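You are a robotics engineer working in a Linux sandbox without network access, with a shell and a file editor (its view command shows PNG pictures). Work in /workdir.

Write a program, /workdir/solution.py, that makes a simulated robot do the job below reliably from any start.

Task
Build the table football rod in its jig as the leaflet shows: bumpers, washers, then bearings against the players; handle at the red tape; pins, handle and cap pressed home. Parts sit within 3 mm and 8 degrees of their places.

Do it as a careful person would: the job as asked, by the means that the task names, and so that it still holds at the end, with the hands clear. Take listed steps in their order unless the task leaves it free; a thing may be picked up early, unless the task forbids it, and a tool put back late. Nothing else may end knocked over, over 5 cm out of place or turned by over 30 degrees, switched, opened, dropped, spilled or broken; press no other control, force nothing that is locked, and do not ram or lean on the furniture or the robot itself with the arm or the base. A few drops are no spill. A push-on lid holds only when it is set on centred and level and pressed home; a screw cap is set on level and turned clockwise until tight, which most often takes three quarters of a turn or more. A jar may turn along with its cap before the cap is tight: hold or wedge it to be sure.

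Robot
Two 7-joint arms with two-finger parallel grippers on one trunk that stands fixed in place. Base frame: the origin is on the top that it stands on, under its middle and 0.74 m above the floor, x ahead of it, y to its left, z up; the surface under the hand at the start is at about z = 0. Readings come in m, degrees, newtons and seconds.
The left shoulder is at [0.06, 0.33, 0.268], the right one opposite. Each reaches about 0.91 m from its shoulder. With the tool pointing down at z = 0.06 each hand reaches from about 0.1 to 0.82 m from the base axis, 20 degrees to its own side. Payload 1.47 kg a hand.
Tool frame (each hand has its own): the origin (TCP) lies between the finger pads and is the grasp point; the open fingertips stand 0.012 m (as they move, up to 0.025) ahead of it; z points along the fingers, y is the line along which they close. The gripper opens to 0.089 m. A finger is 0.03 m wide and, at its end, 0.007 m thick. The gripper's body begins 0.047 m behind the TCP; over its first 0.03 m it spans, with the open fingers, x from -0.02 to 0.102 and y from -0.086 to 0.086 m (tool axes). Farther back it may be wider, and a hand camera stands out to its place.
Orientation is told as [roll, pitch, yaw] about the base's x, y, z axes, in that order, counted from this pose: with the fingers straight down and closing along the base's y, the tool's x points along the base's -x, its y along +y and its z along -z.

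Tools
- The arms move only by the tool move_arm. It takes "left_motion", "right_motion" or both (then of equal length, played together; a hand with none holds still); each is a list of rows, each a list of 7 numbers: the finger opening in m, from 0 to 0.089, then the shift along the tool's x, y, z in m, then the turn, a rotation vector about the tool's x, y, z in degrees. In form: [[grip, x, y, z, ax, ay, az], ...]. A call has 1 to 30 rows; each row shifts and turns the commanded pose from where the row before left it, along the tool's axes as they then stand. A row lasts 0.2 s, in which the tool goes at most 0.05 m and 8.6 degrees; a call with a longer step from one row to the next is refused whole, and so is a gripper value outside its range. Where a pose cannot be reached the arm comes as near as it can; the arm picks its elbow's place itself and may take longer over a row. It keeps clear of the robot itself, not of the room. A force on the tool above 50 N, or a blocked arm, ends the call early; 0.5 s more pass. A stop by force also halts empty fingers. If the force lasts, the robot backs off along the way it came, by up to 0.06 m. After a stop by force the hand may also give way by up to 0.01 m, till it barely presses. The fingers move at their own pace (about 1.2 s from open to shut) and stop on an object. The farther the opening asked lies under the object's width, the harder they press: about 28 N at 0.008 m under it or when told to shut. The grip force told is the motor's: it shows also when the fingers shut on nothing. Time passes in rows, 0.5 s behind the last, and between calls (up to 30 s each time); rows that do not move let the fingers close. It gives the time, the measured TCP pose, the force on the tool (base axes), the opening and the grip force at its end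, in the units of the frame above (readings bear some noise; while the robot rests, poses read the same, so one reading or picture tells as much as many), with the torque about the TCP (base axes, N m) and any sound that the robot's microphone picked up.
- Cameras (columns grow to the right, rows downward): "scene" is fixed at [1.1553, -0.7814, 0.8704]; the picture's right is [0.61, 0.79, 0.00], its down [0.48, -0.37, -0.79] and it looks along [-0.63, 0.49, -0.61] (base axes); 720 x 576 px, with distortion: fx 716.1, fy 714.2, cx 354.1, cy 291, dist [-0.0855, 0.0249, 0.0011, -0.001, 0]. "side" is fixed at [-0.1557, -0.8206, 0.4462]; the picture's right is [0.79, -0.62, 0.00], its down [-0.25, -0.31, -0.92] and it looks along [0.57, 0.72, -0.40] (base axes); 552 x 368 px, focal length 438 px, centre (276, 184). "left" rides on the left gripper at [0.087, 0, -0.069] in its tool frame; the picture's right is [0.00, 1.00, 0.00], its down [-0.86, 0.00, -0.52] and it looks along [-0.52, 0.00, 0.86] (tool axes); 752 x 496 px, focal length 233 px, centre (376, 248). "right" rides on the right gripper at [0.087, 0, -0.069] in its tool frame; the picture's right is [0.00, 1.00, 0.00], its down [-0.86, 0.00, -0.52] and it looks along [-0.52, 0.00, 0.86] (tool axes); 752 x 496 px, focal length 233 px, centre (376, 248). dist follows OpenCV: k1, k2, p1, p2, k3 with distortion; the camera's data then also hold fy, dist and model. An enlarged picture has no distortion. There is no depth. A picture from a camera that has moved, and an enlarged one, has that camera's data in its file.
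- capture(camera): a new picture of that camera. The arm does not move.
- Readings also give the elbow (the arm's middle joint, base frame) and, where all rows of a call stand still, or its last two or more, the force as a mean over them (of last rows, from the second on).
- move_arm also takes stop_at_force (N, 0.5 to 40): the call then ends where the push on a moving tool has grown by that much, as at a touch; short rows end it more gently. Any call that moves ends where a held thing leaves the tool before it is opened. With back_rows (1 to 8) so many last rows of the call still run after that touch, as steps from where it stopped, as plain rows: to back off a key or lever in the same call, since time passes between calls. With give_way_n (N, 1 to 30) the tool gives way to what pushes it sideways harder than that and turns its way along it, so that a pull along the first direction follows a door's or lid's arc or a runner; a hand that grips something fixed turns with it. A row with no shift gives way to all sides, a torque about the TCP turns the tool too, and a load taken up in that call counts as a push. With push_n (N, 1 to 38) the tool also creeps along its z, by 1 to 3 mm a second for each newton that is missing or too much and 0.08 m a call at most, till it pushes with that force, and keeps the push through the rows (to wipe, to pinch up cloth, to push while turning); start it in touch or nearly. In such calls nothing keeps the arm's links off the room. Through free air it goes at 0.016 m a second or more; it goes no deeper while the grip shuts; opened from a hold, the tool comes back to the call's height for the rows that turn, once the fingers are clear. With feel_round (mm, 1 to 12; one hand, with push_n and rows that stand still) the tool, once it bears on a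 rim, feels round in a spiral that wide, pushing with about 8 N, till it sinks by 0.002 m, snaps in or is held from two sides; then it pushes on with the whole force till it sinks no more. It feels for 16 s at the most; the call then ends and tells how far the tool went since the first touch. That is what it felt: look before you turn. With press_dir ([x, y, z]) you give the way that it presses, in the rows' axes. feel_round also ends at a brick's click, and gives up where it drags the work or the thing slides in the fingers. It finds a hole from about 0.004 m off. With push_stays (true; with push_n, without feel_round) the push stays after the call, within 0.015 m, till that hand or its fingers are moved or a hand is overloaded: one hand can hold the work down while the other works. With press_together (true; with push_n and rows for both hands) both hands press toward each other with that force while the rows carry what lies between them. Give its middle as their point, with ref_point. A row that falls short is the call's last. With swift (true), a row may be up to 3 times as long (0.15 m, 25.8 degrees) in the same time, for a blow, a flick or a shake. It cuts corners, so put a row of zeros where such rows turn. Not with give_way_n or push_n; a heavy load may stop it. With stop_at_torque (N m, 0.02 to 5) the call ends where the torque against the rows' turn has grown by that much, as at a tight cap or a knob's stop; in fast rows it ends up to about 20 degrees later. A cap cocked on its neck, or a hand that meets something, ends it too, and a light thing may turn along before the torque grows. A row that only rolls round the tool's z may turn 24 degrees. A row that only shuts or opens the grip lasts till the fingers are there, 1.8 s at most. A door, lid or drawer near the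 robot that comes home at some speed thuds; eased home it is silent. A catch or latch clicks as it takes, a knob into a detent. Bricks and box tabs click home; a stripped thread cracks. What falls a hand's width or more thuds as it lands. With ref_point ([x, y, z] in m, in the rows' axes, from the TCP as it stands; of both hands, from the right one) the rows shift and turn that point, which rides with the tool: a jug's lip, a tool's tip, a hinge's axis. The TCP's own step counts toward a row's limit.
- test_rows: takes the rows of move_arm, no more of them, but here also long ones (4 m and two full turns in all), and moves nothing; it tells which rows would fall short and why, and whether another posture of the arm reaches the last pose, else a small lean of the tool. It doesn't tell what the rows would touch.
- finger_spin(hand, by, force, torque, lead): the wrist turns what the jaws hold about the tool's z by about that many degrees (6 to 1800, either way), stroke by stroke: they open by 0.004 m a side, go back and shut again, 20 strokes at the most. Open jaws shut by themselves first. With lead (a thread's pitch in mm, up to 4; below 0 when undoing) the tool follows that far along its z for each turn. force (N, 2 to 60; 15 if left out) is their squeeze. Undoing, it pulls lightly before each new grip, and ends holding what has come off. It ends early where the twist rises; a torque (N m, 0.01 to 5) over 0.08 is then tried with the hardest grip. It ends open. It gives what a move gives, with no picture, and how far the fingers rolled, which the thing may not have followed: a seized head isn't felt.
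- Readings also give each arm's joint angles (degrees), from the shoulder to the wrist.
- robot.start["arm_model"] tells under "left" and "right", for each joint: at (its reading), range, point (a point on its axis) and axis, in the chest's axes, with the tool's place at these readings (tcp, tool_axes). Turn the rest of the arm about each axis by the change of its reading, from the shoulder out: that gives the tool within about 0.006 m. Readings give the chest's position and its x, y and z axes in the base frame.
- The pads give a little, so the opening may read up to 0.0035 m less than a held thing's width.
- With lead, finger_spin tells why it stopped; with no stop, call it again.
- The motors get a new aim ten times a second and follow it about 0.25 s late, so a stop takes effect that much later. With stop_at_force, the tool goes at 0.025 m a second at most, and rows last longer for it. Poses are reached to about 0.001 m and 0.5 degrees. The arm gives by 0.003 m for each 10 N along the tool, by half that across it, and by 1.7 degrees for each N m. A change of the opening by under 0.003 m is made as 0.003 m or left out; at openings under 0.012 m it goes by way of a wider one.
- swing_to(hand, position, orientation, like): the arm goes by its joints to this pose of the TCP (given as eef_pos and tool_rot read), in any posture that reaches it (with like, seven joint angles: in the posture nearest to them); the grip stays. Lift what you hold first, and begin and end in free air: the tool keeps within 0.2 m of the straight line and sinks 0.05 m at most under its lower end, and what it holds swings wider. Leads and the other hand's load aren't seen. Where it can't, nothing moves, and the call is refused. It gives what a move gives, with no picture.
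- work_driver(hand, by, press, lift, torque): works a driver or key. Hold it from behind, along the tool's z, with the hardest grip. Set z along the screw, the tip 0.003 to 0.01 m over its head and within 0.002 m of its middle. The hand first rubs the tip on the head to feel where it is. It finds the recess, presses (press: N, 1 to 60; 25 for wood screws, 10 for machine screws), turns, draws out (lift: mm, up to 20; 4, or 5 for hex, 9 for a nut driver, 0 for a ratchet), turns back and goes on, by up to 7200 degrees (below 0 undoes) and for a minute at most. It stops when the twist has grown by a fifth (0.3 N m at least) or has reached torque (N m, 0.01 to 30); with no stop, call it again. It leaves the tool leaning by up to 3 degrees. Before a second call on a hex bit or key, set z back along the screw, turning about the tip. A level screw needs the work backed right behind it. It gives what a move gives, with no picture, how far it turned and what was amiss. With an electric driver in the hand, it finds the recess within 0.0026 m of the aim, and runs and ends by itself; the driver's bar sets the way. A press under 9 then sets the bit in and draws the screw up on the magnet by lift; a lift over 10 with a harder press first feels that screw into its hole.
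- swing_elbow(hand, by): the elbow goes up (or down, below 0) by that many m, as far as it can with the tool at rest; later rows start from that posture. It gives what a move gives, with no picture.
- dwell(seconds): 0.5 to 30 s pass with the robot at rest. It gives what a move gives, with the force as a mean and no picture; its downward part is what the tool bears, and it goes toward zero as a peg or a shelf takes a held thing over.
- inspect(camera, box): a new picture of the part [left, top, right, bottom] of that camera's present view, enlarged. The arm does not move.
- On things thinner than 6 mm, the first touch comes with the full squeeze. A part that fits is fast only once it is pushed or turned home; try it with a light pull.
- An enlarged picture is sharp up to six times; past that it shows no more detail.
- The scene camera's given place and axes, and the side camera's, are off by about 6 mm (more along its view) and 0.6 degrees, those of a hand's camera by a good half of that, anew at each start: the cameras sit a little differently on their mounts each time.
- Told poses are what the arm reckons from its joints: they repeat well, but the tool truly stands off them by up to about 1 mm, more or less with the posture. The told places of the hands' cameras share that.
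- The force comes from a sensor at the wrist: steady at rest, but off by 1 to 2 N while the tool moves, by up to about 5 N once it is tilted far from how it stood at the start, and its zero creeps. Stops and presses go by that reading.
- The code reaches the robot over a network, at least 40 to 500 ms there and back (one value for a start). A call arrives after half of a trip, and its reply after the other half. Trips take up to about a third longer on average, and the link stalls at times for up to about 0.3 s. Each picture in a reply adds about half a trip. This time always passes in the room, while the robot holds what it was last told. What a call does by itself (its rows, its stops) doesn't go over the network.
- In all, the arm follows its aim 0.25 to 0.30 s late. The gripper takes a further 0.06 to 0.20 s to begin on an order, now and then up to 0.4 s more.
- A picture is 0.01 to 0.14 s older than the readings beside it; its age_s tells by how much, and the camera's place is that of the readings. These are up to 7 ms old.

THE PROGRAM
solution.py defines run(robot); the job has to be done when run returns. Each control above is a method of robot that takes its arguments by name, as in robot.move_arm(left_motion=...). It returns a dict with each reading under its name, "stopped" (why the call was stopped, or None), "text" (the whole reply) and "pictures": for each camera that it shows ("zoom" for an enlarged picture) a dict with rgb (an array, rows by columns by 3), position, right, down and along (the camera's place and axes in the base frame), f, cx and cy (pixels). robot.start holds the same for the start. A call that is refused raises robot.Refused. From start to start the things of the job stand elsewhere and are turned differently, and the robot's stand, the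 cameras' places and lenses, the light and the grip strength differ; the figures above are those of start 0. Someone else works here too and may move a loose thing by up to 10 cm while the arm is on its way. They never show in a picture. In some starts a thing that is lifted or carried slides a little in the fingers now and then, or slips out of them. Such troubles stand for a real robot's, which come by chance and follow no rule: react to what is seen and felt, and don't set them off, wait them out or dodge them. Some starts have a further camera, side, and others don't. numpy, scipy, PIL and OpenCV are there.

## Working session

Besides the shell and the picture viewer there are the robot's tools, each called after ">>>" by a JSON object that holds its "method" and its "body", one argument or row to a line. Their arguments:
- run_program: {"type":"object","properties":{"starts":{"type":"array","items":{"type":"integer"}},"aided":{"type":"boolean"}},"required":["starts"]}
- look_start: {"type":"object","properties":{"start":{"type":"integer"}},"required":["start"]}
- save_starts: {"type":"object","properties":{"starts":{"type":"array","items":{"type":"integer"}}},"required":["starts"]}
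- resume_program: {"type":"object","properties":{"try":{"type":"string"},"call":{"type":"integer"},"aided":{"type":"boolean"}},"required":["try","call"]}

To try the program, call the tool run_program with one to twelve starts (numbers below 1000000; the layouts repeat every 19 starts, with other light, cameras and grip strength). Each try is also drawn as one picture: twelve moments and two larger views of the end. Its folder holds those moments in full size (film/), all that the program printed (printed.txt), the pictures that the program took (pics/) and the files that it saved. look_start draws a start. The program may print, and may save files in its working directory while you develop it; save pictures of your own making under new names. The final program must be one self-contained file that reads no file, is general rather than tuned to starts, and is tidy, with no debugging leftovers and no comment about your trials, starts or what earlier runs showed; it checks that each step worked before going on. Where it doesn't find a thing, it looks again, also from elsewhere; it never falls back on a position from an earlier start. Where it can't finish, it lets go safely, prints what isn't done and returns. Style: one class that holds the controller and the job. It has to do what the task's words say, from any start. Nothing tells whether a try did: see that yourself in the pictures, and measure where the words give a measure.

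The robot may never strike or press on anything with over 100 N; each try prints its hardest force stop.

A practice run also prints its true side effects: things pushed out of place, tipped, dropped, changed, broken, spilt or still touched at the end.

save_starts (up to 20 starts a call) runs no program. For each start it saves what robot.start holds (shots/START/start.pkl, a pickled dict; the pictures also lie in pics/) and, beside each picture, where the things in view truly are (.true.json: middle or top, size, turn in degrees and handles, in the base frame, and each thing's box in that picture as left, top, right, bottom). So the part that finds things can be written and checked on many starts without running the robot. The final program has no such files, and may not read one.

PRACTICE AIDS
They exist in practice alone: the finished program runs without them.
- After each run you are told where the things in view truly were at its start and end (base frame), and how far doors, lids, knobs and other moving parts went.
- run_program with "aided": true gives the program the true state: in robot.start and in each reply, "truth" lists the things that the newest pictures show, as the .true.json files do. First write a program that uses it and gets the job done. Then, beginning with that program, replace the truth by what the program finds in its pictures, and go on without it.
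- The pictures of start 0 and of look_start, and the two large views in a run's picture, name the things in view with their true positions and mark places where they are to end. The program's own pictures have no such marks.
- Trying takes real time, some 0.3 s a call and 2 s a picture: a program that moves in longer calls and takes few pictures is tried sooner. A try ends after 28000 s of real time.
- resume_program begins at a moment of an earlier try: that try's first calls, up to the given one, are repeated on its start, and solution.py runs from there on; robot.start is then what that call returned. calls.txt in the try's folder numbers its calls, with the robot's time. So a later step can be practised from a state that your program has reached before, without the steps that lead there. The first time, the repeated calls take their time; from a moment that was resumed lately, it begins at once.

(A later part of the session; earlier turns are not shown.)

```bash
cd /workdir && cat src/d_vision.py
```

```text
    def survey(self, stands=STANDS):
        """Pictures of the whole work top, taken by both hands from high up."""
        views = []
        for ahead, aside, pitch in stands:
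            for hand in sorted(HANDS, key=lambda hand: SIDE[hand] * spot(self.pose(hand))[1]):
                self.travel(hand, frame([ahead, SIDE[hand] * aside, 0.30], attitude(180.0, pitch)))
            views += [self.enlarge(hand, [left, 0, left + 440, 290]) for hand in HANDS for left in (0, 312)]
        return views

    def screw_views(self, hand):
        """Pictures of the jig's screws from all round."""
        jig, views = self.all_of("jig")[0], []
        self.park(OTHER[hand])
        for along, yaw, slant, distance in ((0, 180, 0, 0.22), (1, 90, 25, 0.2), (-1, 90, -10, 0.2),
                                            (0, 180, 30, 0.27), (-1, 270, 25, 0.2), (1, 270, -10, 0.2)):
            point = placed(jig.pose, SCREWS.mean(0) + Y * along * SCREWS[:, 1].max())
            self.travel(hand, self.viewpoint(hand, point, distance, yaw, slant))
            views.append(self.snap(hand, point, 0.15 if along else 0.22))
        return views

    def calibrate(self, views):
        """Finds the jig's place, how each camera sits on its hand and how far each arm is off."""
        jig, seen = self.all_of("jig")[0], []
        for view in views:
            for screw in SCREWS:
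                pose = jig.pose @ frame(screw)
                if in_view(view, spot(pose), 25.0):
                    pose = search(view, "screw", [pose], 0.012)[0]
                    pose, mark = fit([view], "screw", pose, (3, 3, 0, 0, 0, 0), reach=0.002)
                    if mark > FAIR:
                        seen.append((view, screw, project(view, spot(pose))))
        if min(sum(view.hand == hand for view, _, _ in seen) for hand in HANDS) < 6:
            raise Trouble("the jig's screws were not seen")
        sigma = np.array([0.02, 0.02, 0, 0, 0, 0.03] + ([0.0035] * 3 + [0.007] * 3 + [0.0006, 0.0006, 0.001]) * 2)

        def unpack(values):
            jig_error, *errors = np.split(values * sigma, [6, 15])
            return (jig.pose @ twist(jig_error), {hand: twist(error[:6]) for hand, error in zip(HANDS, errors)},
                    {hand: error[6:] for hand, error in zip(HANDS, errors)})

        def misses(values):
            pose, mount_error, bias = unpack(values)
            rows = [values]
            for view, screw, pixel in seen:
                local = placed(inverse(view.pose @ mount_error[view.hand]), placed(pose, screw) + bias[view.hand])
                rows.append((local[:2] - (pixel - view.centre) * local[2] / view.f) / 0.0003)
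            return np.concatenate(rows)

        values = least_squares(misses, np.zeros(len(sigma)), loss="soft_l1", f_scale=2.0).x
        values = least_squares(misses, values, loss="cauchy", f_scale=2.5).x
        jig.pose, self.mount_error, self.bias = unpack(values)
        self.aim = {hand: shifted(self.aim[hand], -self.bias[hand]) for hand in HANDS}

    # ------------------------------------------------------------------ finding things

    def all_of(self, kind):
        return [thing for thing in self.things if thing.kind == kind]

    def scenery(self, point, reach, skip=()):
        """The known pieces round a point."""
        return [(pose, part) for pose, part in self.pieces(skip) if np.linalg.norm(gap_to(pose, part, point)) < reach]

    def ground(self, point):
        """The height of the board or of the table under a point."""
        boards = [(thing.pose, DRAWINGS[thing.kind][0]) for thing in self.all_of("jig") + self.all_of("tray")]
        return max([0.0] + [part.high[2] for pose, part in boards if not gap_to(pose, part, point)[:2].any()])

    def taken(self, point, kind, skip):
        """Whether a patch at this point belongs to a thing that is known already."""
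        skip = list(skip) + ([] if kind in FIXTURES else self.all_of("jig") + self.all_of("tray"))
        skip += self.all_of("rod") if kind == "rest" else []
        return any(np.linalg.norm(gap_to(pose, part, [*point[:2], placed(pose, (part.low + part.high) / 2)[2]])) < 0.002
                   for pose, part in self.walls + self.pieces(skip))

    def has_room(self, kind, pose, skip):
        """Whether a part could lie so without being inside another thing."""
        skip = list(skip) + (self.all_of("tray") if kind in IN_TRAY else [])
        corners = np.concatenate([part.corners for part in DRAWINGS[kind]])
        return self.clearance(placed(pose, corners)[None], 0.0, skip)[0] > -0.0025

    def match(self, views, kind, lie, place, skip=()):
        """Fits a thing that lies so to the patch at a place. Returns its pose and a mark."""
        span, step, reach = SWEEPS.get(kind, (180.0, 12.0, 0.0075))
        corners = np.concatenate([part.corners for part in DRAWINGS[kind]])
        lying = shifted(lie, -placed(lie, np.array(KIT[kind].patch) * MM) * [1, 1, 0])
        foot = frame([*place[:2], 0.0 if kind in FIXTURES else self.ground(place)])
        scenery = self.scenery(spot(foot @ lying), np.linalg.norm(corners, axis=1).max() + 0.05, skip)

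        def merit(view):
            steepness = unit(spot(view.pose) - place)[2]
            return in_view(view, place, 15.0) * (0.1 + in_view(view, placed(foot @ lying, corners)).mean()) * steepness

        stands = {}
        for view in sorted(filter(merit, views), key=merit, reverse=True):
            stands.setdefault(tuple(spot(view.pose).round(2)), view)
        views = list(stands.values())[:3]
        views = [view for view in views if merit(view) > 0.6 * merit(views[0])]
        best = foot @ lying, 0.0
        for view in views[:2]:
            pose = search(view, kind, turned_about(foot @ lying, place, np.arange(-span, span, step)), reach, scenery)[0]
            about = placed(pose, np.array(KIT[kind].patch) * MM)
            turns = turned_about(pose, about, np.array([0.0, -0.4, 0.4]) * step)
            pose = search(view, kind, turns, max(0.0045, reach / 5), scenery)[0]
            spread = (reach / 2 / MM, reach / 2 / MM, 0, 0, 0, step / 2)
            result = fit([view] if kind == "jig" else views, kind, pose, spread, scenery, reach=max(0.003, reach / 4))
            best = max(best, result, key=lambda result: result[1])
            if not FAIR / 3 < best[1] < KIT[kind].sure:
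                break
        return best

    def detect(self, views, kind, lie, count, skip=()):
        """Marks and poses for up to so many things of a kind that lie so in the views, besides the known ones."""
        entry = KIT[kind]
        height = placed(lie, np.array(entry.patch) * MM)[2] + (0.003 if kind in IN_TRAY else 0.0)
        size = 1.8 * DRAWINGS[kind][0].high[1:] if upright(lie) else np.array(entry.size) * MM
        places = [placed(tray.pose, [x * MM, y * MM, height + 0.003]) for tray in self.all_of("tray")
                  for nest, x, y, _, _ in NESTS if nest == kind]
        places += list(patches(views, entry.colours, size, height, self.table))
        peaks = (place for place in places if not self.taken(place, kind, skip))
        found = []
        for _, place in zip(range(4 + 6 * count), peaks):
            pose, mark = self.match(views, kind, lie, place, skip)
            if mark > entry.sure / 2 and (kind in FIXTURES or self.has_room(kind, pose, skip)):
                found = sorted(found + [(mark, pose)], key=lambda result: -result[0])
                found = [(mark, pose) for index, (mark, pose) in enumerate(found) if not any(
                    np.linalg.norm(spot(pose) - spot(other)) < max(size) for _, other in found[:index])]
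            if sum(mark > entry.sure for mark, _ in found) >= count:
                break
        return found[:count]

    def note(self, views, kinds):
        """Adds the things of these kinds that the views show and that are not known yet."""
        for kind in kinds:
            known = len(self.all_of(kind))
            if known < KIT[kind].count:
                for number, (_, pose) in enumerate(self.detect(views, kind, LIES[kind], KIT[kind].count - known), known + 1):
                    self.things.append(SimpleNamespace(name=f"{kind} {number}", kind=kind, pose=LIES[kind], fitted=False))
                    self.update(self.things[-1], pose)

    def overlook(self, point, distance, span):
        """A picture from above a point, in a list that is empty where no hand gets there."""
        hand = self.visit(point, distance)
        return [self.snap(hand, point, span)] if hand else []

    def sweep(self):
        """Closer pictures of the whole work top, piece by piece."""
        return [view for index, aside in enumerate(np.arange(-0.54, 0.55, 0.18))
                for ahead in (0.16, 0.36, 0.54)[::1 if index % 2 else -1]
                for view in self.overlook(np.array([ahead, aside, 0.0]), 0.26, 0.3)]

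    def take_stock(self):
        """Finds the jig, calibrates the cameras on it, and finds everything else."""
        views = self.survey()
        self.table = table_top(views)
        self.note(views, ["jig"])
        if not self.things:
            views += self.survey(OTHER_STANDS)
            self.note(views, ["jig"])
        if not self.things:
            raise Trouble("the jig was not found")
        self.calibrate([view for hand in HANDS for view in self.screw_views(hand)])
        for view in views:
            view.pose = shifted(view.pose @ self.mount_error[view.hand], -self.bias[view.hand])
        self.note(views, KIT)
        for look in (lambda: self.survey(OTHER_STANDS), self.sweep):
            if self.missing():
                self.note(look(), KIT)
        if self.missing():
            raise Trouble("not found: " + ", ".join(self.missing()))

    def missing(self):
        return [kind for kind in KIT if kind not in ("pin block", "rest", "dish") and len(self.all_of(kind)) < KIT[kind].count]

    def find_again(self, thing):
        """Looks for a thing that is not where it was, nearby and then all over, and checks finds from close by."""
        kind, last, refuted = thing.kind, spot(thing.pose) * [1, 1, 0], []
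        lies = [LIES[kind]] + ([UPENDED[kind]] if kind in UPENDED else [])
        thing.fitted = False
        for look in (lambda: self.overlook(last, 0.28, 0.34), self.survey, lambda: self.survey(OTHER_STANDS), self.sweep):
            views = look()
            finds = [find for lie in lies for find in self.detect(views, kind, lie, 1 + len(refuted), [thing])]
            for _, pose in sorted(finds, key=lambda find: -find[0])[:3 + len(refuted)]:
                place = placed(pose, np.array(KIT[kind].patch) * MM)
                if all(np.linalg.norm(place - other) > 0.02 for other in refuted):
                    close = self.overlook(place, 0.19, 2 * extent(kind)[1] + 0.06)
                    pose, mark = max((self.match(close, kind, lie, place, [thing]) for lie in lies), key=lambda find: find[1])
                    if mark > 0.75 * KIT[kind].sure:
                        self.update(thing, pose)
                        return
                    refuted.append(place)
        raise Trouble(f"the {kind} was not found again")

    def update(self, thing, pose):
        """A round part looks alike from both ends, so it is taken to point about as before, or down."""
        if thing.kind in IN_TRAY and axis(pose, 0) @ (axis(thing.pose, 0) - 0.3 * Z) < 0:
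            pose = pose @ END_FOR_END
        thing.pose = pose

    # ------------------------------------------------------------------ close looks

    def in_the_way(self, thing):
        """The pieces round a thing and in the hands, which may hide it or lie behind it."""
        middle, radius = extent(thing.kind)
        return self.scenery(placed(thing.pose, middle), radius + 0.04, [thing]) + [
            (self.held_pose(hand), part) for hand in HANDS if self.held[hand] for part in DRAWINGS[self.held[hand][0].kind]]

    def measure(self, view, thing, spread, turns=(0.0,), reach=0.009):
        """Corrects a thing's pose by a close view. Returns False if it is not about where it should be."""
        middle, scenery = placed(thing.pose, extent(thing.kind)[0]), self.in_the_way(thing)
        axes = np.eye(3) if upright(thing.pose) else level_axes(thing.pose)
        plane = axes[:, 0], axes[:, 1] * (spread[1] >= spread[0] / 2)
        found = search(view, thing.kind, turned_about(thing.pose, middle, np.array(turns)), reach, scenery, plane)[0]
        pose, mark = max((fit([view], thing.kind, pose, spread, scenery, axes, 0.002) for pose in (thing.pose, found)),
                         key=lambda result: result[1])
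        if mark > 0.6 * KIT[thing.kind].sure:
            thing.pose = pose
        return mark > 0.6 * KIT[thing.kind].sure

    def look_at(self, hand, thing, spread, turns=(0.0,), reach=0.009):
        middle, radius = extent(thing.kind)
        return self.measure(self.snap(hand, placed(thing.pose, middle), 2 * radius + 0.035), thing, spread, turns, reach)

    def confirm(self, hand, thing, spread, reach=0.009):
        """Whether a thing is about where it should be, seen from here or else from elsewhere. If not, it is sought."""
        if hand and self.look_at(hand, thing, spread, reach=reach):
            return True
        for slant in (0.0, 30.0):
            hand = self.visit(spot(thing.pose), 0.19, slants=(slant,))
            if hand and self.look_at(hand, thing, spread, reach=reach):
                return True
        self.find_again(thing)
        return False

    def look_in_hand(self, hand, toward=None):
        """Measures how the held thing sits in the fingers. Returns the view, which may take in a point too,
        or None if the thing has slid too far to be measured."""
        thing, tool, pose = self.held[hand][0], self.pose(hand), self.held_pose(hand)
        middle, radius = extent(thing.kind)
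        middle = placed(pose, middle)
        toward = middle if toward is None else toward
        view = self.snap(hand, (middle + toward) / 2, 2 * radius + 0.025 + np.linalg.norm(toward - middle) / 2)
        scenery = self.scenery(middle, radius + 0.1)
        pinch = placed(tool, Z * (tip_reach(self.width(hand)) - 0.005))
        firm = fit([view], thing.kind, pose, (1.2, 0.3, 1.2, 0.3, 1.5, 0.7), scenery, tool[:3, :3], 0.002)
        pivots = float(not upright(pose))
        turns = np.unique(np.array([0.0, -7.0, 7.0, -14.0, 14.0, -24.0, 24.0]) * pivots)
        slid = search(view, thing.kind, turned_about(pose, pinch, turns, axis(tool, 1)), 0.009, scenery, (Z, np.zeros(3)))[0]
        slid = fit([view], thing.kind, slid, (2, 0.3, 3 * pivots, 0.3, 6 * pivots, 1), scenery, tool[:3, :3], 0.003)
        shown = [mark * len(outline(view, thing.kind, pose, scenery).points) for pose, mark in (firm, slid)]
        found, mark = slid if slid[1] > firm[1] + 0.08 and shown[1] > shown[0] else firm
        if mark < (FAIR if thing.kind == "pin" else 1.75 * FAIR):
            return None
        self.held[hand] = thing, inverse(found) @ tool
        return view if np.linalg.norm(placed(found @ inverse(pose), pinch) - pinch) < 0.0045 else None
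```

```bash
cd /workdir && cat src/e_handling.py
```

```text
    # ------------------------------------------------------------------ taking and setting down

    def grasps(self, thing):
        """Ways to hold a thing: the tool's pose in its frame, its width there, and a demerit."""
        ways, level = [], turn(Z, heading(axis(thing.pose, 1)) - 90.0)
        grips = UPENDED_GRIPS if upright(thing.pose) else GRIPS
        for yaw, width, (along, height), depth, floor, pitches, aside, demerit in grips[thing.kind]:
            middle = spot(thing.pose) + level @ [along, 0.0, height] * MM
            for side, pitch, offset in product((0.0, 180.0), pitches, {0, -aside, aside}):
                axes = level @ attitude(yaw + side, pitch)
                pose = frame(middle - axes @ [offset * MM, 0.0, tip_reach(width * MM) - depth * MM], axes)
                corners = [(x, 0.0, tip_reach(width * MM) - z) for x, z in FINGERTIP]
                lift = max(0.0, self.ground(middle) + floor * MM - placed(pose, corners)[:, 2].min())
                if lift < 0.7 * depth * MM:
                    ways.append(SimpleNamespace(
                        pose=inverse(thing.pose) @ shifted(pose, Z * lift), width=width * MM, exact=not demerit,
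                        demerit=demerit + abs(pitch - pitches[0]) / 150 + abs(offset) / 100))
        return ways

    def marks(self, thing, ways, poses, gap, skip=()):
        """Marks for holding a thing at some poses, by hand, pose and way to hold it."""
        marks = np.zeros((len(HANDS), len(poses), len(ways)))
        for width in {way.width for way in ways}:
            chosen = [index for index, way in enumerate(ways) if way.width == width]
            tools = (np.asarray(poses)[:, None] @ np.array([ways[index].pose for index in chosen])).reshape(-1, 4, 4)
            for row, hand in enumerate(HANDS):
                low = self.rate(hand, tools, width + gap, (thing, *skip))
                high = (self.postures(hand, shifted(tools, Z * HOVER))[1] - 3.0) / 10.0
                mark = np.minimum(low, high)
                marks[row][:, chosen] = (mark * (1.0 - 0.5 * axis(tools, 1)[:, 2] ** 2 * (mark > 0))).reshape(len(poses), -1)
        return marks - [way.demerit for way in ways] * (marks > 0) * marks

    def open_places(self, thing):
        """Poses on open table, away from where the rod is to go, at which a thing can be put down."""
        ground = level_grid(0.012)[70:250:10, 150:-150:10].reshape(-1, 3)
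        free = np.minimum(self.clearance(ground[:, None], 0.0, (thing,), enough=0.1),
                          np.abs(placed(inverse(self.all_of("jig")[0].pose), ground)[:, 0]) - 0.02)
        merit = np.minimum(free - extent(thing.kind)[1], 0.045) - 0.03 * np.abs(ground[:, 1])
        lie = LIES[thing.kind]
        if thing.kind in UPENDED and upright(thing.pose):
            lie = frame(spot(UPENDED[thing.kind]), thing.pose[:3, :3])
        poses = []
        for _ in range(3):
            place = ground[merit.argmax()] * [1, 1, 0]
            merit[np.linalg.norm(ground - place, axis=1) < 0.15] = -1.0
            centred = shifted(lie, -extent(thing.kind)[0] * [1, 1, 0])
            poses += list(frame(place, turn(Z, np.arange(0.0, 360.0, 30.0))) @ centred)
        return np.array(poses)

    def plan(self, thing, goals, skip=(), aside=False):
        """Picks a hand, a way to hold the thing and a goal; or a place on the way, if none suits."""
        def best(ways, here, there, goals, direct):
            both = np.minimum(here, there) + 0.1 * (here + there) * (np.minimum(here, there) > 0)
            row, goal, way = np.unravel_index(np.argmax(both), both.shape)
            return SimpleNamespace(thing=thing, hand=HANDS[row], way=ways[way], goal=goals[goal], direct=direct,
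                                   mark=both.max())

        ways = self.grasps(thing)
        here = self.marks(thing, ways, [thing.pose], 0.005)
        exact = [way for way in ways if way.exact]
        there = self.marks(thing, exact, goals, 0.004, skip)
        direct = best(exact, here[:, :, :len(exact)], there, goals, True)
        if direct.mark > 0.5 and not aside:
            return direct
        places = self.open_places(thing)
        onward = np.minimum(self.marks(thing, exact, places, 0.012), there.max(1, keepdims=True)).max((0, 2))
        chosen = np.argsort(-here.max((0, 1)))[:8]
        ways = [ways[index] for index in chosen]
        down = np.minimum(self.marks(thing, ways, places, 0.008), onward[:, None])
        staged = best(ways, here[:, :, chosen], down, places, False)
        return staged if aside or direct.mark <= 0 or staged.mark > 1.3 * direct.mark + 0.15 else direct

    def pick(self, hand, thing, way):
        """Takes a thing and lifts it. Returns False if it has to be planned anew."""
        self.park(OTHER[hand])
        planned = thing.pose
        angles = self.postures(hand, (planned @ way.pose)[None])[0]
        gaps = (0.02, 0.014, 0.009, 0.005)
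        gap = next((gap for gap in gaps if self.arm_clearance(hand, angles, way.width + gap, (thing,))[0] > 0.003), gaps[-1])
        self.set_grip(hand, max(way.width + gap, 0.024))
        self.travel(hand, shifted(planned @ way.pose, Z * HOVER))
        turns = [0.0, -8.0, 8.0] + ([180.0, 172.0, 188.0] if thing.kind == "pin" else [])
        if not self.look_at(hand, thing, (3, 3, 0, 0, 0, 6), turns):
            self.find_again(thing)
            return False
        tool = thing.pose @ way.pose
        if angle_between(thing.pose, planned) > 15 or self.rate(hand, tool[None], way.width + gap, (thing,))[0] <= 0:
            return False
        self.opening[hand] = way.width + gap
        self.settle(hand, shifted(tool, Z * 0.03))
        self.shift(hand, -Z * 0.012, step=0.006, stop_at_force=6.0)
        self.settle(hand, shifted(tool, Z * 0.018))
        self.shift(hand, -Z * 0.018, step=0.003, rest=1, stop_at_force=5.0)
        if spot(self.pose(hand))[2] > spot(tool)[2] + 0.002:
            self.shift(hand, Z * HOVER)
            return False
        self.settle(hand, tool)
        self.set_grip(hand, way.width - SQUEEZE.get(thing.kind, 0.008))
        if abs(self.width(hand) - way.width) > 0.0045:
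            self.release(hand, way.width + gap)
            return False
        self.held[hand] = thing, inverse(thing.pose) @ tool @ frame(spot(inverse(tool) @ self.pose(hand)) * [1, 0, 1])
        self.shift(hand, Z * 0.012, step=0.006)
        self.shift(hand, Z * (HOVER - 0.012), step=0.02)
        return True

    def release(self, hand, opening, away=Z * HOVER):
        """Opens the fingers and takes the hand away."""
        if self.held[hand]:
            self.held[hand][0].pose = self.held_pose(hand)
        self.held[hand] = None
        self.set_grip(hand, opening)
        self.shift(hand, unit(away) * 0.015, step=0.008)
        self.shift(hand, away - unit(away) * 0.015)

    def carry(self, hand, pose, toward=None):
        """Brings the held thing to a pose in free air and returns a view of it. If it has slid, it is set down."""
        self.travel(hand, pose @ self.held[hand][1])
        view = self.look_in_hand(hand, toward)
        if view is None:
            raise Lost(self.put_aside(hand))
        return view

    def bring(self, hand, pose):
        self.settle(hand, pose @ self.held[hand][1])

    def feel_down(self, hand, goal, force=3.0):
        """Lowers the held thing to a goal's height, or till it touches. Returns how far above it it stays."""
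        def above():
            return spot(self.held_pose(hand))[2] - spot(goal)[2]

        self.shift(hand, -Z * (above() + 0.002), step=0.0015, rest=1, stop_at_force=force)
        return above()

    def put_down(self, hand, pose):
        """Sets the held thing on the table."""
        thing = self.held[hand][0]
        self.travel(hand, shifted(pose, Z * HOVER) @ self.held[hand][1])
        doubt = 0.0 if self.look_in_hand(hand) else 0.02
        self.bring(hand, shifted(pose, Z * (0.012 + doubt)))
        self.feel_down(hand, shifted(pose, -Z * doubt), 2.0)
        self.release(hand, self.width(hand) + 0.012)
        thing.pose = pose

    def put_aside(self, hand):
        """Sets the held thing on the best open place, and returns it."""
        thing, grasp = self.held[hand]
        places = self.open_places(thing)
        self.put_down(hand, places[self.rate(hand, places @ grasp, self.opening[hand] + 0.02).argmax()])
        return thing

    def handiest(self, stages, opening, skip, hands=HANDS):
        """The hand, and the first pose of the series, that suit best all along; and their mark."""
        options = []
        for hand in hands:
            marks = np.min([self.rate(hand, poses, opening, skip) for poses in stages], 0)
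            effort = np.abs(self.postures(hand, stages[0])[0] - self.joints(hand)).max(1) / 1000
            effort += np.linalg.norm(spot(stages[0]) - self.shoulder[hand], axis=1) + 2.0 * (1.0 + axis(stages[0], 2)[:, 2])
            best = np.argmax(marks - effort)
            options.append((marks[best] - effort[best], hand, stages[0][best], marks[best]))
        return max(options, key=lambda option: option[0])[1:]

    def nudge(self, thing, push):
        """Shoves a thing over the table with the side of the shut fingers. Returns False where there is no room."""
        way, corners = unit(push), np.concatenate([placed(thing.pose, part.corners) for part in DRAWINGS[thing.kind]])
        behind = (spot(thing.pose) + way * (((corners - spot(thing.pose)) @ way).min() - 0.0185)) * [1, 1, 0]
        tools = frame(behind + Z * (self.ground(behind) + 0.003 + tip_reach(0.0)), np.array(
            [attitude(heading(way) + side, pitch) for side in (-90.0, 90.0) for pitch in LEANS[:3]]))
        hand, tool, mark = self.handiest([tools, shifted(tools, push), shifted(tools, Z * HOVER)], 0.0, [thing])
        if mark <= 0 or self.clearance((corners + push)[None], 0.0, [thing])[0] < 0.0:
            return False
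        self.park(OTHER[hand])
        self.set_grip(hand, 0.0)
        self.travel(hand, shifted(tool, Z * HOVER))
        self.settle(hand, shifted(tool, Z * 0.035))
        if self.move(hand, tool, step=0.005, stop_at_force=4.0):
            self.shift(hand, push + way * 0.005, step=0.002, stop_at_force=5.0)
            thing.pose = shifted(thing.pose, push)
        self.shift(hand, -way * 0.004)
        self.shift(hand, Z * HOVER)
        return True

    def fetch(self, kind, goals, skip=()):
        """Gets a loose thing of a kind into a hand that can bring it to one of the goals."""
        for _ in range(8):
            plans = [self.plan(thing, goals, skip) for thing in self.all_of(kind) if not thing.fitted]
            plan = max(plans, key=lambda plan: plan.mark + 0.5 * plan.direct * (plan.mark > 0.2))
            if plan.mark <= 0:
                break
            if self.pick(plan.hand, plan.thing, plan.way):
                if plan.direct:
                    return plan.hand, plan.thing, plan.goal
                self.put_down(plan.hand, plan.goal)
        raise Trouble(f"a {kind} could not be taken")
```

```bash
cd /workdir && cat src/f_job.py src/z_run.py
```

```text
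    # ------------------------------------------------------------------ players, rod and chests

    def station(self, index, height):
        """The pose over one of the jig's three pockets."""
        return self.all_of("jig")[0].pose @ frame([0.0, STATIONS[index] * MM, height])

    def fitted_at(self, kind, index):
        return min((thing for thing in self.all_of(kind) if thing.fitted),
                   key=lambda thing: np.linalg.norm(spot(thing.pose) - spot(self.station(index, ROD_HEIGHT))))

    def sits(self, hand, thing, goal):
        """Whether a thing that the hand has just let go of is seen to sit at its goal."""
        thing.pose = goal
        if not self.confirm(hand, thing, (2, 2, 0.5, 1.5, 1.5, 2), 0.0045):
            return False
        thing.fitted = np.linalg.norm(spot(thing.pose) - spot(goal)) < 0.0028 and angle_between(thing.pose, goal) < 6.0
        return thing.fitted

    def fit_player(self, index):
        goal = self.station(index, PLAYER_FLOOR)
        hand, player, _ = self.fetch("player", goal[None])
        self.carry(hand, shifted(goal, Z * HOVER))
        self.bring(hand, shifted(goal, Z * 0.009))
        if self.feel_down(hand, goal) > 0.002:
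            self.play({hand: self.still(hand, 2)}, push_n=6.0, feel_round=4.0)
        self.release(hand, 0.052)
        return self.sits(hand, player, goal)

    def groove_line(self, rod):
        """The rod's pose in the players' grooves, with its holes up and over theirs."""
        points = np.array([spot(self.fitted_at("player", index).pose) for index in range(3)])
        along = (points[2] - points[0]) * np.sign((points[2] - points[0]) @ axis(rod.pose, 0))
        return frame([*points.mean(0)[:2], ROD_HEIGHT], turn(Z, heading(along)))

    def clear_line(self):
        """Moves a loose part aside that the rod would shut in. Returns True when there is none left."""
        rod = self.all_of("rod")[0]
        for thing in self.all_of("chest") + self.all_of("pin"):
            ways, resting = self.grasps(thing), rod.pose
            now = self.marks(thing, ways, [thing.pose], 0.005).max()
            rod.pose = self.groove_line(rod)
            later = self.marks(thing, ways, [thing.pose], 0.005).max()
            rod.pose = resting
            if later < min(0.45, 0.8 * now) and now > 0:
                plan = self.plan(thing, *self.goals(thing.kind, 1), aside=True)
                if self.pick(plan.hand, thing, plan.way):
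                    self.put_down(plan.hand, plan.goal)
                return False
        return True

    def clear_ends(self):
        """Pushes the dish a little aside if its ball stands where the parts have to pass onto the rod."""
        line = inverse(self.groove_line(self.all_of("rod")[0]))

        def intrusion(point):
            along, aside, _ = placed(line, point)
            return min(0.05 - abs(aside), ROD_END + (0.064 if along > 0 else 0.135) - abs(along))

        for dish in self.all_of("dish"):
            if intrusion(spot(dish.pose)) > -0.008:
                for view in self.overlook(spot(dish.pose), 0.19, 0.13):
                    self.measure(view, dish, (4, 4, 0, 0, 0, 8), (0.0, -12.0, 12.0))
            if intrusion(spot(dish.pose)) > 0.0:
                pushes = [turn(Z, yaw) @ axis(dish.pose, 0) * way for yaw in range(0, 360, 90)
                          for way in np.arange(0.008, 0.037, 0.004)]
                pushes.sort(key=lambda push: 5 * max(intrusion(spot(dish.pose) + push), -0.002) + np.linalg.norm(push))
                any(self.nudge(dish, push) for push in pushes if intrusion(spot(dish.pose) + push) < intrusion(spot(dish.pose)))
        return True

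    def rod_grasps(self, rod, goal):
        """A grasp for each hand that suits the rod's place and its goal."""
        options = {}
        for hand in HANDS:
            end, ways = SIDE[hand] * np.sign(axis(rod.pose, 0)[1]), []
            for along, side, roll in product(np.arange(0.06, 0.39, 0.015), (0.0, 180.0), (0.0, -20.0, 20.0)):
                axes = attitude(side, 0.0, roll)
                pose = frame(X * end * along - axes[:, 2] * (tip_reach(0.015) - 0.007), axes)
                demerit = abs(roll) / 150 + abs(along - 0.24) + 0.15 * (axes[0, 0] * end < 0)
                ways.append(SimpleNamespace(pose=pose, width=0.015, along=along, demerit=demerit))
            marks = self.marks(rod, ways, [rod.pose, goal], 0.014)[HANDS.index(hand)].min(0)
            options[hand] = list(zip(marks, ways))
        pairs = [(min(left[0], right[0]) + 0.1 * (left[0] + right[0]), left[1].pose, right[1].pose)
                 for left in options["left"] for right in options["right"] if left[1].along + right[1].along > 0.3]
        mark, *grasps = max(pairs, key=lambda pair: pair[0])
        if mark <= 0:
            raise Trouble("the rod is out of reach")
        return dict(zip(HANDS, grasps))

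    def measure_rod(self, rod, points):
        """Corrects the rod's place along its axis and its roll by its tape and holes."""
        views = []
        for point in points:
            hand = self.visit(point, 0.17, (90.0, 270.0), (15.0, 0.0, 30.0))
            views.append(self.snap(hand, point, 0.13))
            for player in self.all_of("player"):
                if np.linalg.norm(spot(player.pose) - point) < 0.03:
                    self.measure(views[-1], player, (1.5, 1.5, 0.2, 0.5, 0.5, 1.5), reach=0.003)
        if rod.fitted:
            line = self.groove_line(rod)
            rod.pose = shifted(line, axis(line, 0) * ((spot(rod.pose) - spot(line)) @ axis(line, 0)))
        results = []
        for roll, slide in product((0.0, -20.0, 20.0), (0.0, -0.004, 0.004)):
            pose = rod.pose @ frame(X * slide, turn(X, roll))
            scenery = self.pieces([rod]) + [(pose, part) for part in DRAWINGS["rod"] if part.solid]
            spread = (3, 0.2, 0.2, 10, 0, 0.05) if rod.fitted else (3, 0.7, 0.2, 10, 0, 0.1)
            results.append(fit(views, "markings", pose, spread, scenery, level_axes(pose)))
        pose, mark = max(results, key=lambda result: result[1])
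        if mark > FAIR:
            rod.pose = pose
        return mark > FAIR

    def lay_rod(self):
        rod = self.all_of("rod")[0]
        if not rod.fitted and not self.measure_rod(rod, placed(rod.pose, [X * -0.355, X * -0.17, X * 0.17])):
            self.find_again(rod)
            return False
        goal = self.groove_line(rod)
        grasps = self.rod_grasps(rod, goal)
        for hand in HANDS:
            self.park(hand)
        self.grip_both(0.029)
        for hand in HANDS:
            self.travel(hand, shifted(rod.pose @ grasps[hand], Z * HOVER))
        for hand in HANDS:
            self.settle(hand, shifted(rod.pose @ grasps[hand], Z * 0.02))
            self.shift(hand, -Z * 0.02, step=0.005, stop_at_force=6.0)
            self.settle(hand, rod.pose @ grasps[hand])
        self.grip_both(0.007)
        self.held = {hand: (rod, grasps[hand]) for hand in HANDS}
        height = ROD_HEIGHT + (0.008 if rod.fitted else 0.034)
        self.shift_both(Z * (height - spot(rod.pose)[2]), step=0.01)
        self.move_all({hand: shifted(goal, Z * (height - ROD_HEIGHT)) @ grasps[hand] for hand in HANDS}, step=0.015)
        self.shift_both(Z * (ROD_HEIGHT + 0.008 - height), step=0.01, rest=2)
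        for _ in range(3):
            self.shift_both(np.mean([spot(goal) - spot(self.held_pose(hand)) for hand in HANDS], 0) * [0.6, 0.6, 0.0])
        self.shift_both(-Z * 0.010, step=0.001, rest=1, stop_at_force=3.0)
        self.held = {hand: None for hand in HANDS}
        self.grip_both(0.029)
        self.shift_both(Z * HOVER)
        rod.pose, rod.fitted = goal, True
        if not self.measure_rod(rod, [spot(self.station(index, ROD_HEIGHT)) for index in (2, 1, 0)]):
            return False
        goal = self.groove_line(rod)
        return np.linalg.norm(spot(rod.pose) - spot(goal)) < 0.0008 and angle_between(rod.pose, goal) < 5.0

    def hole(self, index):
        """The place of the rod's hole at a station, on its axis."""
        holes = placed(self.all_of("rod")[0].pose, np.outer(STATIONS, X) * MM)
        return holes[np.linalg.norm(holes - spot(self.station(index, ROD_HEIGHT)), axis=1).argmin()]

    def goals(self, kind, index):
        """The poses in which a chest or a pin is held at a station, and the things that it may touch there."""
        if kind == "chest":
            goal = frame([*self.hole(index)[:2], ROD_HEIGHT], self.station(index, 0.0)[:3, :3])
            return goal[None], self.all_of("rod") + self.all_of("player")
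        upright = turn(Z, np.arange(0.0, 360.0, 15.0)) @ turn(Y, 90.0)
        return frame([*self.hole(index)[:2], CHEST_TOP + 0.028], upright), ()

    def fit_chest(self, index):
        hand, chest, goal = self.fetch("chest", *self.goals("chest", index))
        self.carry(hand, shifted(goal, Z * HOVER))
        for toward_head in (0.0015, 0.003, 0.0):
            self.bring(hand, shifted(goal, Z * 0.014 + axis(goal, 0) * toward_head))
            if self.feel_down(hand, shifted(goal, Z * 0.0055)) < 0.0:
                self.shift(hand, (spot(goal) - spot(self.held_pose(hand))) * [1, 1, 0], rest=1)
                if self.feel_down(hand, goal) < 0.0015:
                    break
        self.release(hand, 0.04)
        return self.sits(hand, chest, goal)

    # ------------------------------------------------------------------ pins

    def set_pin(self, index):
        """Takes a pin and starts it in the holes of a chest and the rod. Returns it, or None if it did not go in."""
        chest = self.fitted_at("chest", index)
        hand, pin, goal = self.fetch("pin", *self.goals("pin", index))
        self.carry(hand, self.held_pose(hand))
        height = CHEST_TOP + DRAWINGS["pin"][1].high[0]
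        ahead = unit(axis(goal @ self.held[hand][1], 2) * [1, 1, 0])
        along = axis(self.all_of("rod")[0].pose, 0)

        def depth():
            return height - spot(self.held_pose(hand))[2]

        for forward, sideways in PECKS[:5]:
            over = frame([*spot(chest.pose)[:2], height + 0.04], goal[:3, :3])
            view = self.carry(hand, over, spot(chest.pose) + Z * 0.014)
            self.measure(view, chest, (1.5, 3, 0.3, 0.5, 0.5, 1.0), reach=0.012)
            touching = frame([*placed(chest.pose, Z * 0.014)[:2], height], goal[:3, :3])
            self.bring(hand, shifted(touching, Z * 0.006 + (ahead * forward + np.cross(Z, ahead) * sideways) * MM))
            self.feel_down(hand, shifted(touching, -Z * 0.012))
            for slide in (0.0, 0.0012, -0.0012, 0.0024, -0.0024):
                if 0.004 < depth() < 0.008:
                    self.shift(hand, Z * 0.002)
                    self.shift(hand, along * (slide + (self.hole(index) - spot(self.held_pose(hand))) @ along), step=0.003)
                    self.feel_down(hand, shifted(touching, -Z * 0.012))
            if depth() >= 0.008:
                self.shift(hand, -Z * (0.018 - depth()), step=0.001, stop_at_force=10.0)
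                self.release(hand, 0.024, -axis(self.aim[hand], 2) * 0.04)
                self.shift(hand, Z * 0.05)
                pin.pose = frame(spot(pin.pose), goal[:3, :3])
                return pin
            self.shift(hand, Z * (depth() + 0.02), step=0.005)
        self.put_aside(hand)
        return None

    def press_pin(self, pin, force):
        """Presses on a pin's head with the shut fingers. Returns the hand, and how proud the pin stays."""
        home = frame([*spot(pin.pose)[:2], CHEST_TOP + 0.004], pin.pose[:3, :3])
        tools = frame(spot(home) + Z * (0.004 + tip_reach(0.0)), np.array([attitude(yaw) for yaw in range(0, 360, 45)]))
        hand, tool, _ = self.handiest([tools, shifted(tools, Z * HOVER)], 0.0, [pin])
        self.park(OTHER[hand])
        self.set_grip(hand, 0.0)
        self.travel(hand, shifted(tool, Z * HOVER))
        self.settle(hand, shifted(tool, Z * (spot(pin.pose)[2] - spot(home)[2] + 0.012)))
        self.move(hand, shifted(tool, Z * 0.003), step=0.002, rest=2, stop_at_force=4.0)
        proud = self.press({hand: tool}, {hand: -Z}, force)[hand]
        pin.pose = shifted(home, Z * proud)
        self.shift(hand, Z * (HOVER - 0.01))
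        return hand, proud

    def fit_pin(self, index):
        """Starts a pin, unless one stands in this chest already, and presses it home."""
        standing = [pin for pin in self.all_of("pin") if np.linalg.norm(spot(pin.pose) - self.hole(index)) < 0.045
                    and axis(pin.pose, 0)[2] < -0.9]
        pin = standing[0] if standing else self.set_pin(index)
        if pin is None:
            return False
        snaps = self.snaps
        hand, proud = self.press_pin(pin, PRESS)
        self.set_grip(hand, 0.04)
        if proud < -0.003:
            self.find_again(pin)
            return False
        pin.fitted = self.confirm(hand, pin, (2, 2, 0.3, 0, 0, 0), 0.006) and (self.snaps > snaps or proud < 0.0015)
        return pin.fitted

    # ------------------------------------------------------------------ parts that go over the rod's ends

    def on_rod(self, end, distance):
        """The pose on the rod's axis at a distance toward an end, with x inward and z up."""
        rod = self.all_of("rod")[0].pose
        return frame(placed(rod, X * end * distance), turn(Z, heading(-end * axis(rod, 0))))

    def along_rod(self, end, pose):
        return end * placed(inverse(self.all_of("rod")[0].pose), spot(pose))[0]

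    def thread(self, kind, end):
        """Takes a part and sets it onto an end of the rod. Returns the part, or None if it did not go on."""
        rod, half = self.all_of("rod")[0], half_length(kind)
        rolls = frame(axes=turn(X, np.append(np.arange(0.0, 360.0, 30.0), [-15.0, 15.0])))
        before = rod.pose
        hand, thing, goal = self.fetch(kind, self.on_rod(end, ROD_END + half + 0.004) @ rolls, [rod])
        view = self.carry(hand, shifted(goal, Z * HOVER), placed(rod.pose, X * end * (ROD_END - 0.03)))
        self.measure_end(view, rod)
        goal = rod.pose @ inverse(before) @ goal
        inward = axis(self.on_rod(end, 0.0), 0)
        self.bring(hand, shifted(goal, Z * 0.025 - inward * 0.004))

        def depth():
            return ROD_END + half - self.along_rod(end, self.held_pose(hand))

        for up, aside in PECKS:
            self.bring(hand, shifted(goal, (np.cross(Z, inward) * aside + Z * up) * MM))
            self.shift(hand, inward * 0.016, step=0.001, stop_at_force=6.0)
            if depth() > 0.007:
                break
            self.shift(hand, -inward * (depth() + 0.004), step=0.004)
        entered = depth() > 0.007
        if not entered or self.look_in_hand(hand) is None:
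            self.shift(hand, -inward * (depth() + 0.008), step=0.004)
            self.shift(hand, Z * HOVER)
            self.put_aside(hand)
            if not entered and kind in ("cap", "handle"):
                thing.pose = thing.pose @ END_FOR_END
            return None
        self.shift(hand, inward * (THREAD[kind] - depth()), step=0.003, stop_at_force=6.0)
        self.release(hand, self.width(hand) + 0.012)
        thing.pose, thing.fitted = self.on_rod(end, self.along_rod(end, thing.pose)), True
        return thing if self.confirm(hand, thing, ON_ROD) else None

    def measure_end(self, view, rod):
        """Corrects the rod's pose, within the play of the pockets, by the bright band on one of its ends."""
        pose, mark = fit([view], "gleam", rod.pose, (0, 0.5, 0, 0, 0, 0.25), self.in_the_way(rod), level_axes(rod.pose), 0.004)
        if mark > FAIR:
            rod.pose = pose

    def push_home(self, things, ends, force):
        """Pushes the parts at the rod's two ends onto their seats with the fingers' edges, both at once so that
        the rod stays put. Returns how far short of their seats they stay together."""
        opening, depth = (0.0, 0.014) if force == PRESS else (0.021, 0.009)
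        forks = np.array([frame(axes=turn(X, roll)) @ frame(Z * (tip_reach(opening) - depth), attitude(yaw))
                          for roll in (0.0, -10.0, 10.0, -18.0, 18.0) for yaw in (0.0, 180.0)])
        starts, goals, ways = {}, {}, {}
        for hand, thing in things.items():
            reach = half_length(thing.kind) + FINGER_EDGE
            first, last = self.along_rod(ends[hand], thing.pose) + reach + 0.008, SEATS[thing.kind] + reach
            stages = [self.on_rod(ends[hand], distance) @ forks for distance in np.linspace(first, last + 0.008, 5)]
            starts[hand] = self.handiest(stages, opening, [thing] + self.all_of("rod"), [hand])[1]
            ways[hand] = axis(self.on_rod(ends[hand], 0.0), 0)
            goals[hand] = shifted(starts[hand], ways[hand] * (first - last))
        self.grip_both(opening)
        for hand in sorted(HANDS, key=lambda hand: SIDE[hand] * spot(self.pose(hand))[1]):
            back = -axis(starts[hand], 2)
            self.travel(hand, shifted(starts[hand], back * HOVER))
            self.settle(hand, shifted(starts[hand], back * 0.03))
            self.move(hand, starts[hand], step=0.005, stop_at_force=4.0)
            self.settle(hand, starts[hand])
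        self.move_all({hand: shifted(goals[hand], -ways[hand] * 0.004) for hand in HANDS}, step=0.01, rest=2, stop_at_force=5.0)
        short = self.press(goals, ways, force, 2)
        self.move_all({hand: shifted(self.aim[hand], -axis(goals[hand], 2) * HOVER) for hand in HANDS})
        for hand, thing in things.items():
            thing.pose = self.on_rod(ends[hand], SEATS[thing.kind] + max(short[hand], 0.0))
        return sum(short.values())

    def threaded(self, kind, end):
        return next((thing for thing in self.all_of(kind) if thing.fitted and self.along_rod(end, thing.pose) > 0), None)

    def fit_pair(self, at_tape, opposite):
        """Sets a part onto each end of the rod, unless it is on already, and pushes both home."""
        things, ends = {}, {}
        for kind, end in ((at_tape, -1), (opposite, 1)):
            hand = HANDS[int(end * axis(self.all_of("rod")[0].pose, 0)[1] < 0)]
            things[hand], ends[hand] = self.threaded(kind, end) or self.thread(kind, end), end
            if things[hand] is None:
                return False
        short = self.push_home(things, ends, PRESS if at_tape == "handle" else 4.0)
        self.grip_both(0.05)
        return all([self.confirm(hand, thing, ON_ROD) for hand, thing in things.items()]) and short < 0.0025

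    def check_bearings(self):
        """Whether the bearings have stayed against the players. If not, they and the ends are pushed home again."""
        gap = 0.0
        for end in (-1, 1):
            bearing = self.threaded("bearing", end)
            if bearing is None or not self.confirm(self.visit(spot(bearing.pose), 0.17), bearing, ON_ROD):
                raise Trouble("a bearing has come off the rod")
            gap += self.along_rod(end, bearing.pose) - SEATS["bearing"]
        if gap > 0.003:
            self.fit_pair("bearing", "bearing")
            self.fit_pair("handle", "cap")
        return gap <= 0.003

    # ------------------------------------------------------------------ the job

    def steps(self):
        """The leaflet's steps: what each is called, its method and the method's arguments."""
        steps = [(f"player {index + 1}", self.fit_player, index) for index in range(3)]
        steps += [("room at the ends", self.clear_ends), ("room for the rod", self.clear_line), ("rod", self.lay_rod)]
        steps += [(f"chest {index + 1}", self.fit_chest, index) for index in range(3)]
        steps += [(f"pin {index + 1}", self.fit_pin, index) for index in range(3)]
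        steps += [(kind + "s", self.fit_pair, kind, kind) for kind in ("bumper", "washer", "bearing")]
        return steps + [("handle and cap", self.fit_pair, "handle", "cap"), ("last look", self.check_bearings)]

    def insist(self, name, step, *arguments):
        """Does a step, and does it again where its check fails or its part gets lost."""
        for _ in range(8):
            try:
                if step(*arguments):
                    return
            except Lost as lost:
                self.let_go()
                self.find_again(lost.args[0])
        raise Trouble(f"{name} did not pass its check")

    def let_go(self):
        """Sets down what the hands hold and lifts them clear."""
        for hand in HANDS:
            if self.held[hand]:
                self.shift(hand, -Z * spot(self.pose(hand))[2], step=0.005, stop_at_force=3.0)
        for hand in HANDS:
            if self.held[hand] or spot(self.pose(hand))[2] < 0.12:
                self.release(hand, min(MAX_OPENING, self.width(hand) + 0.014))

    def build(self):
        steps = self.steps()
        try:
            self.take_stock()
            while steps:
                self.insist(*steps[0])
                steps.pop(0)
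            if self.snaps < PUSH_FITS:
                print(f"All parts are on their seats and pressed, but {self.snaps} of {PUSH_FITS} push fits were heard to snap.")
        except (Trouble, Lost, self.robot.Refused) as trouble:
            print(f"Stopped: {trouble}. Not done: " + ", ".join(step[0] for step in steps))
            self.let_go()
        for hand in HANDS:
            self.park(hand)


def run(robot):
    RodBuilder(robot).build()
```

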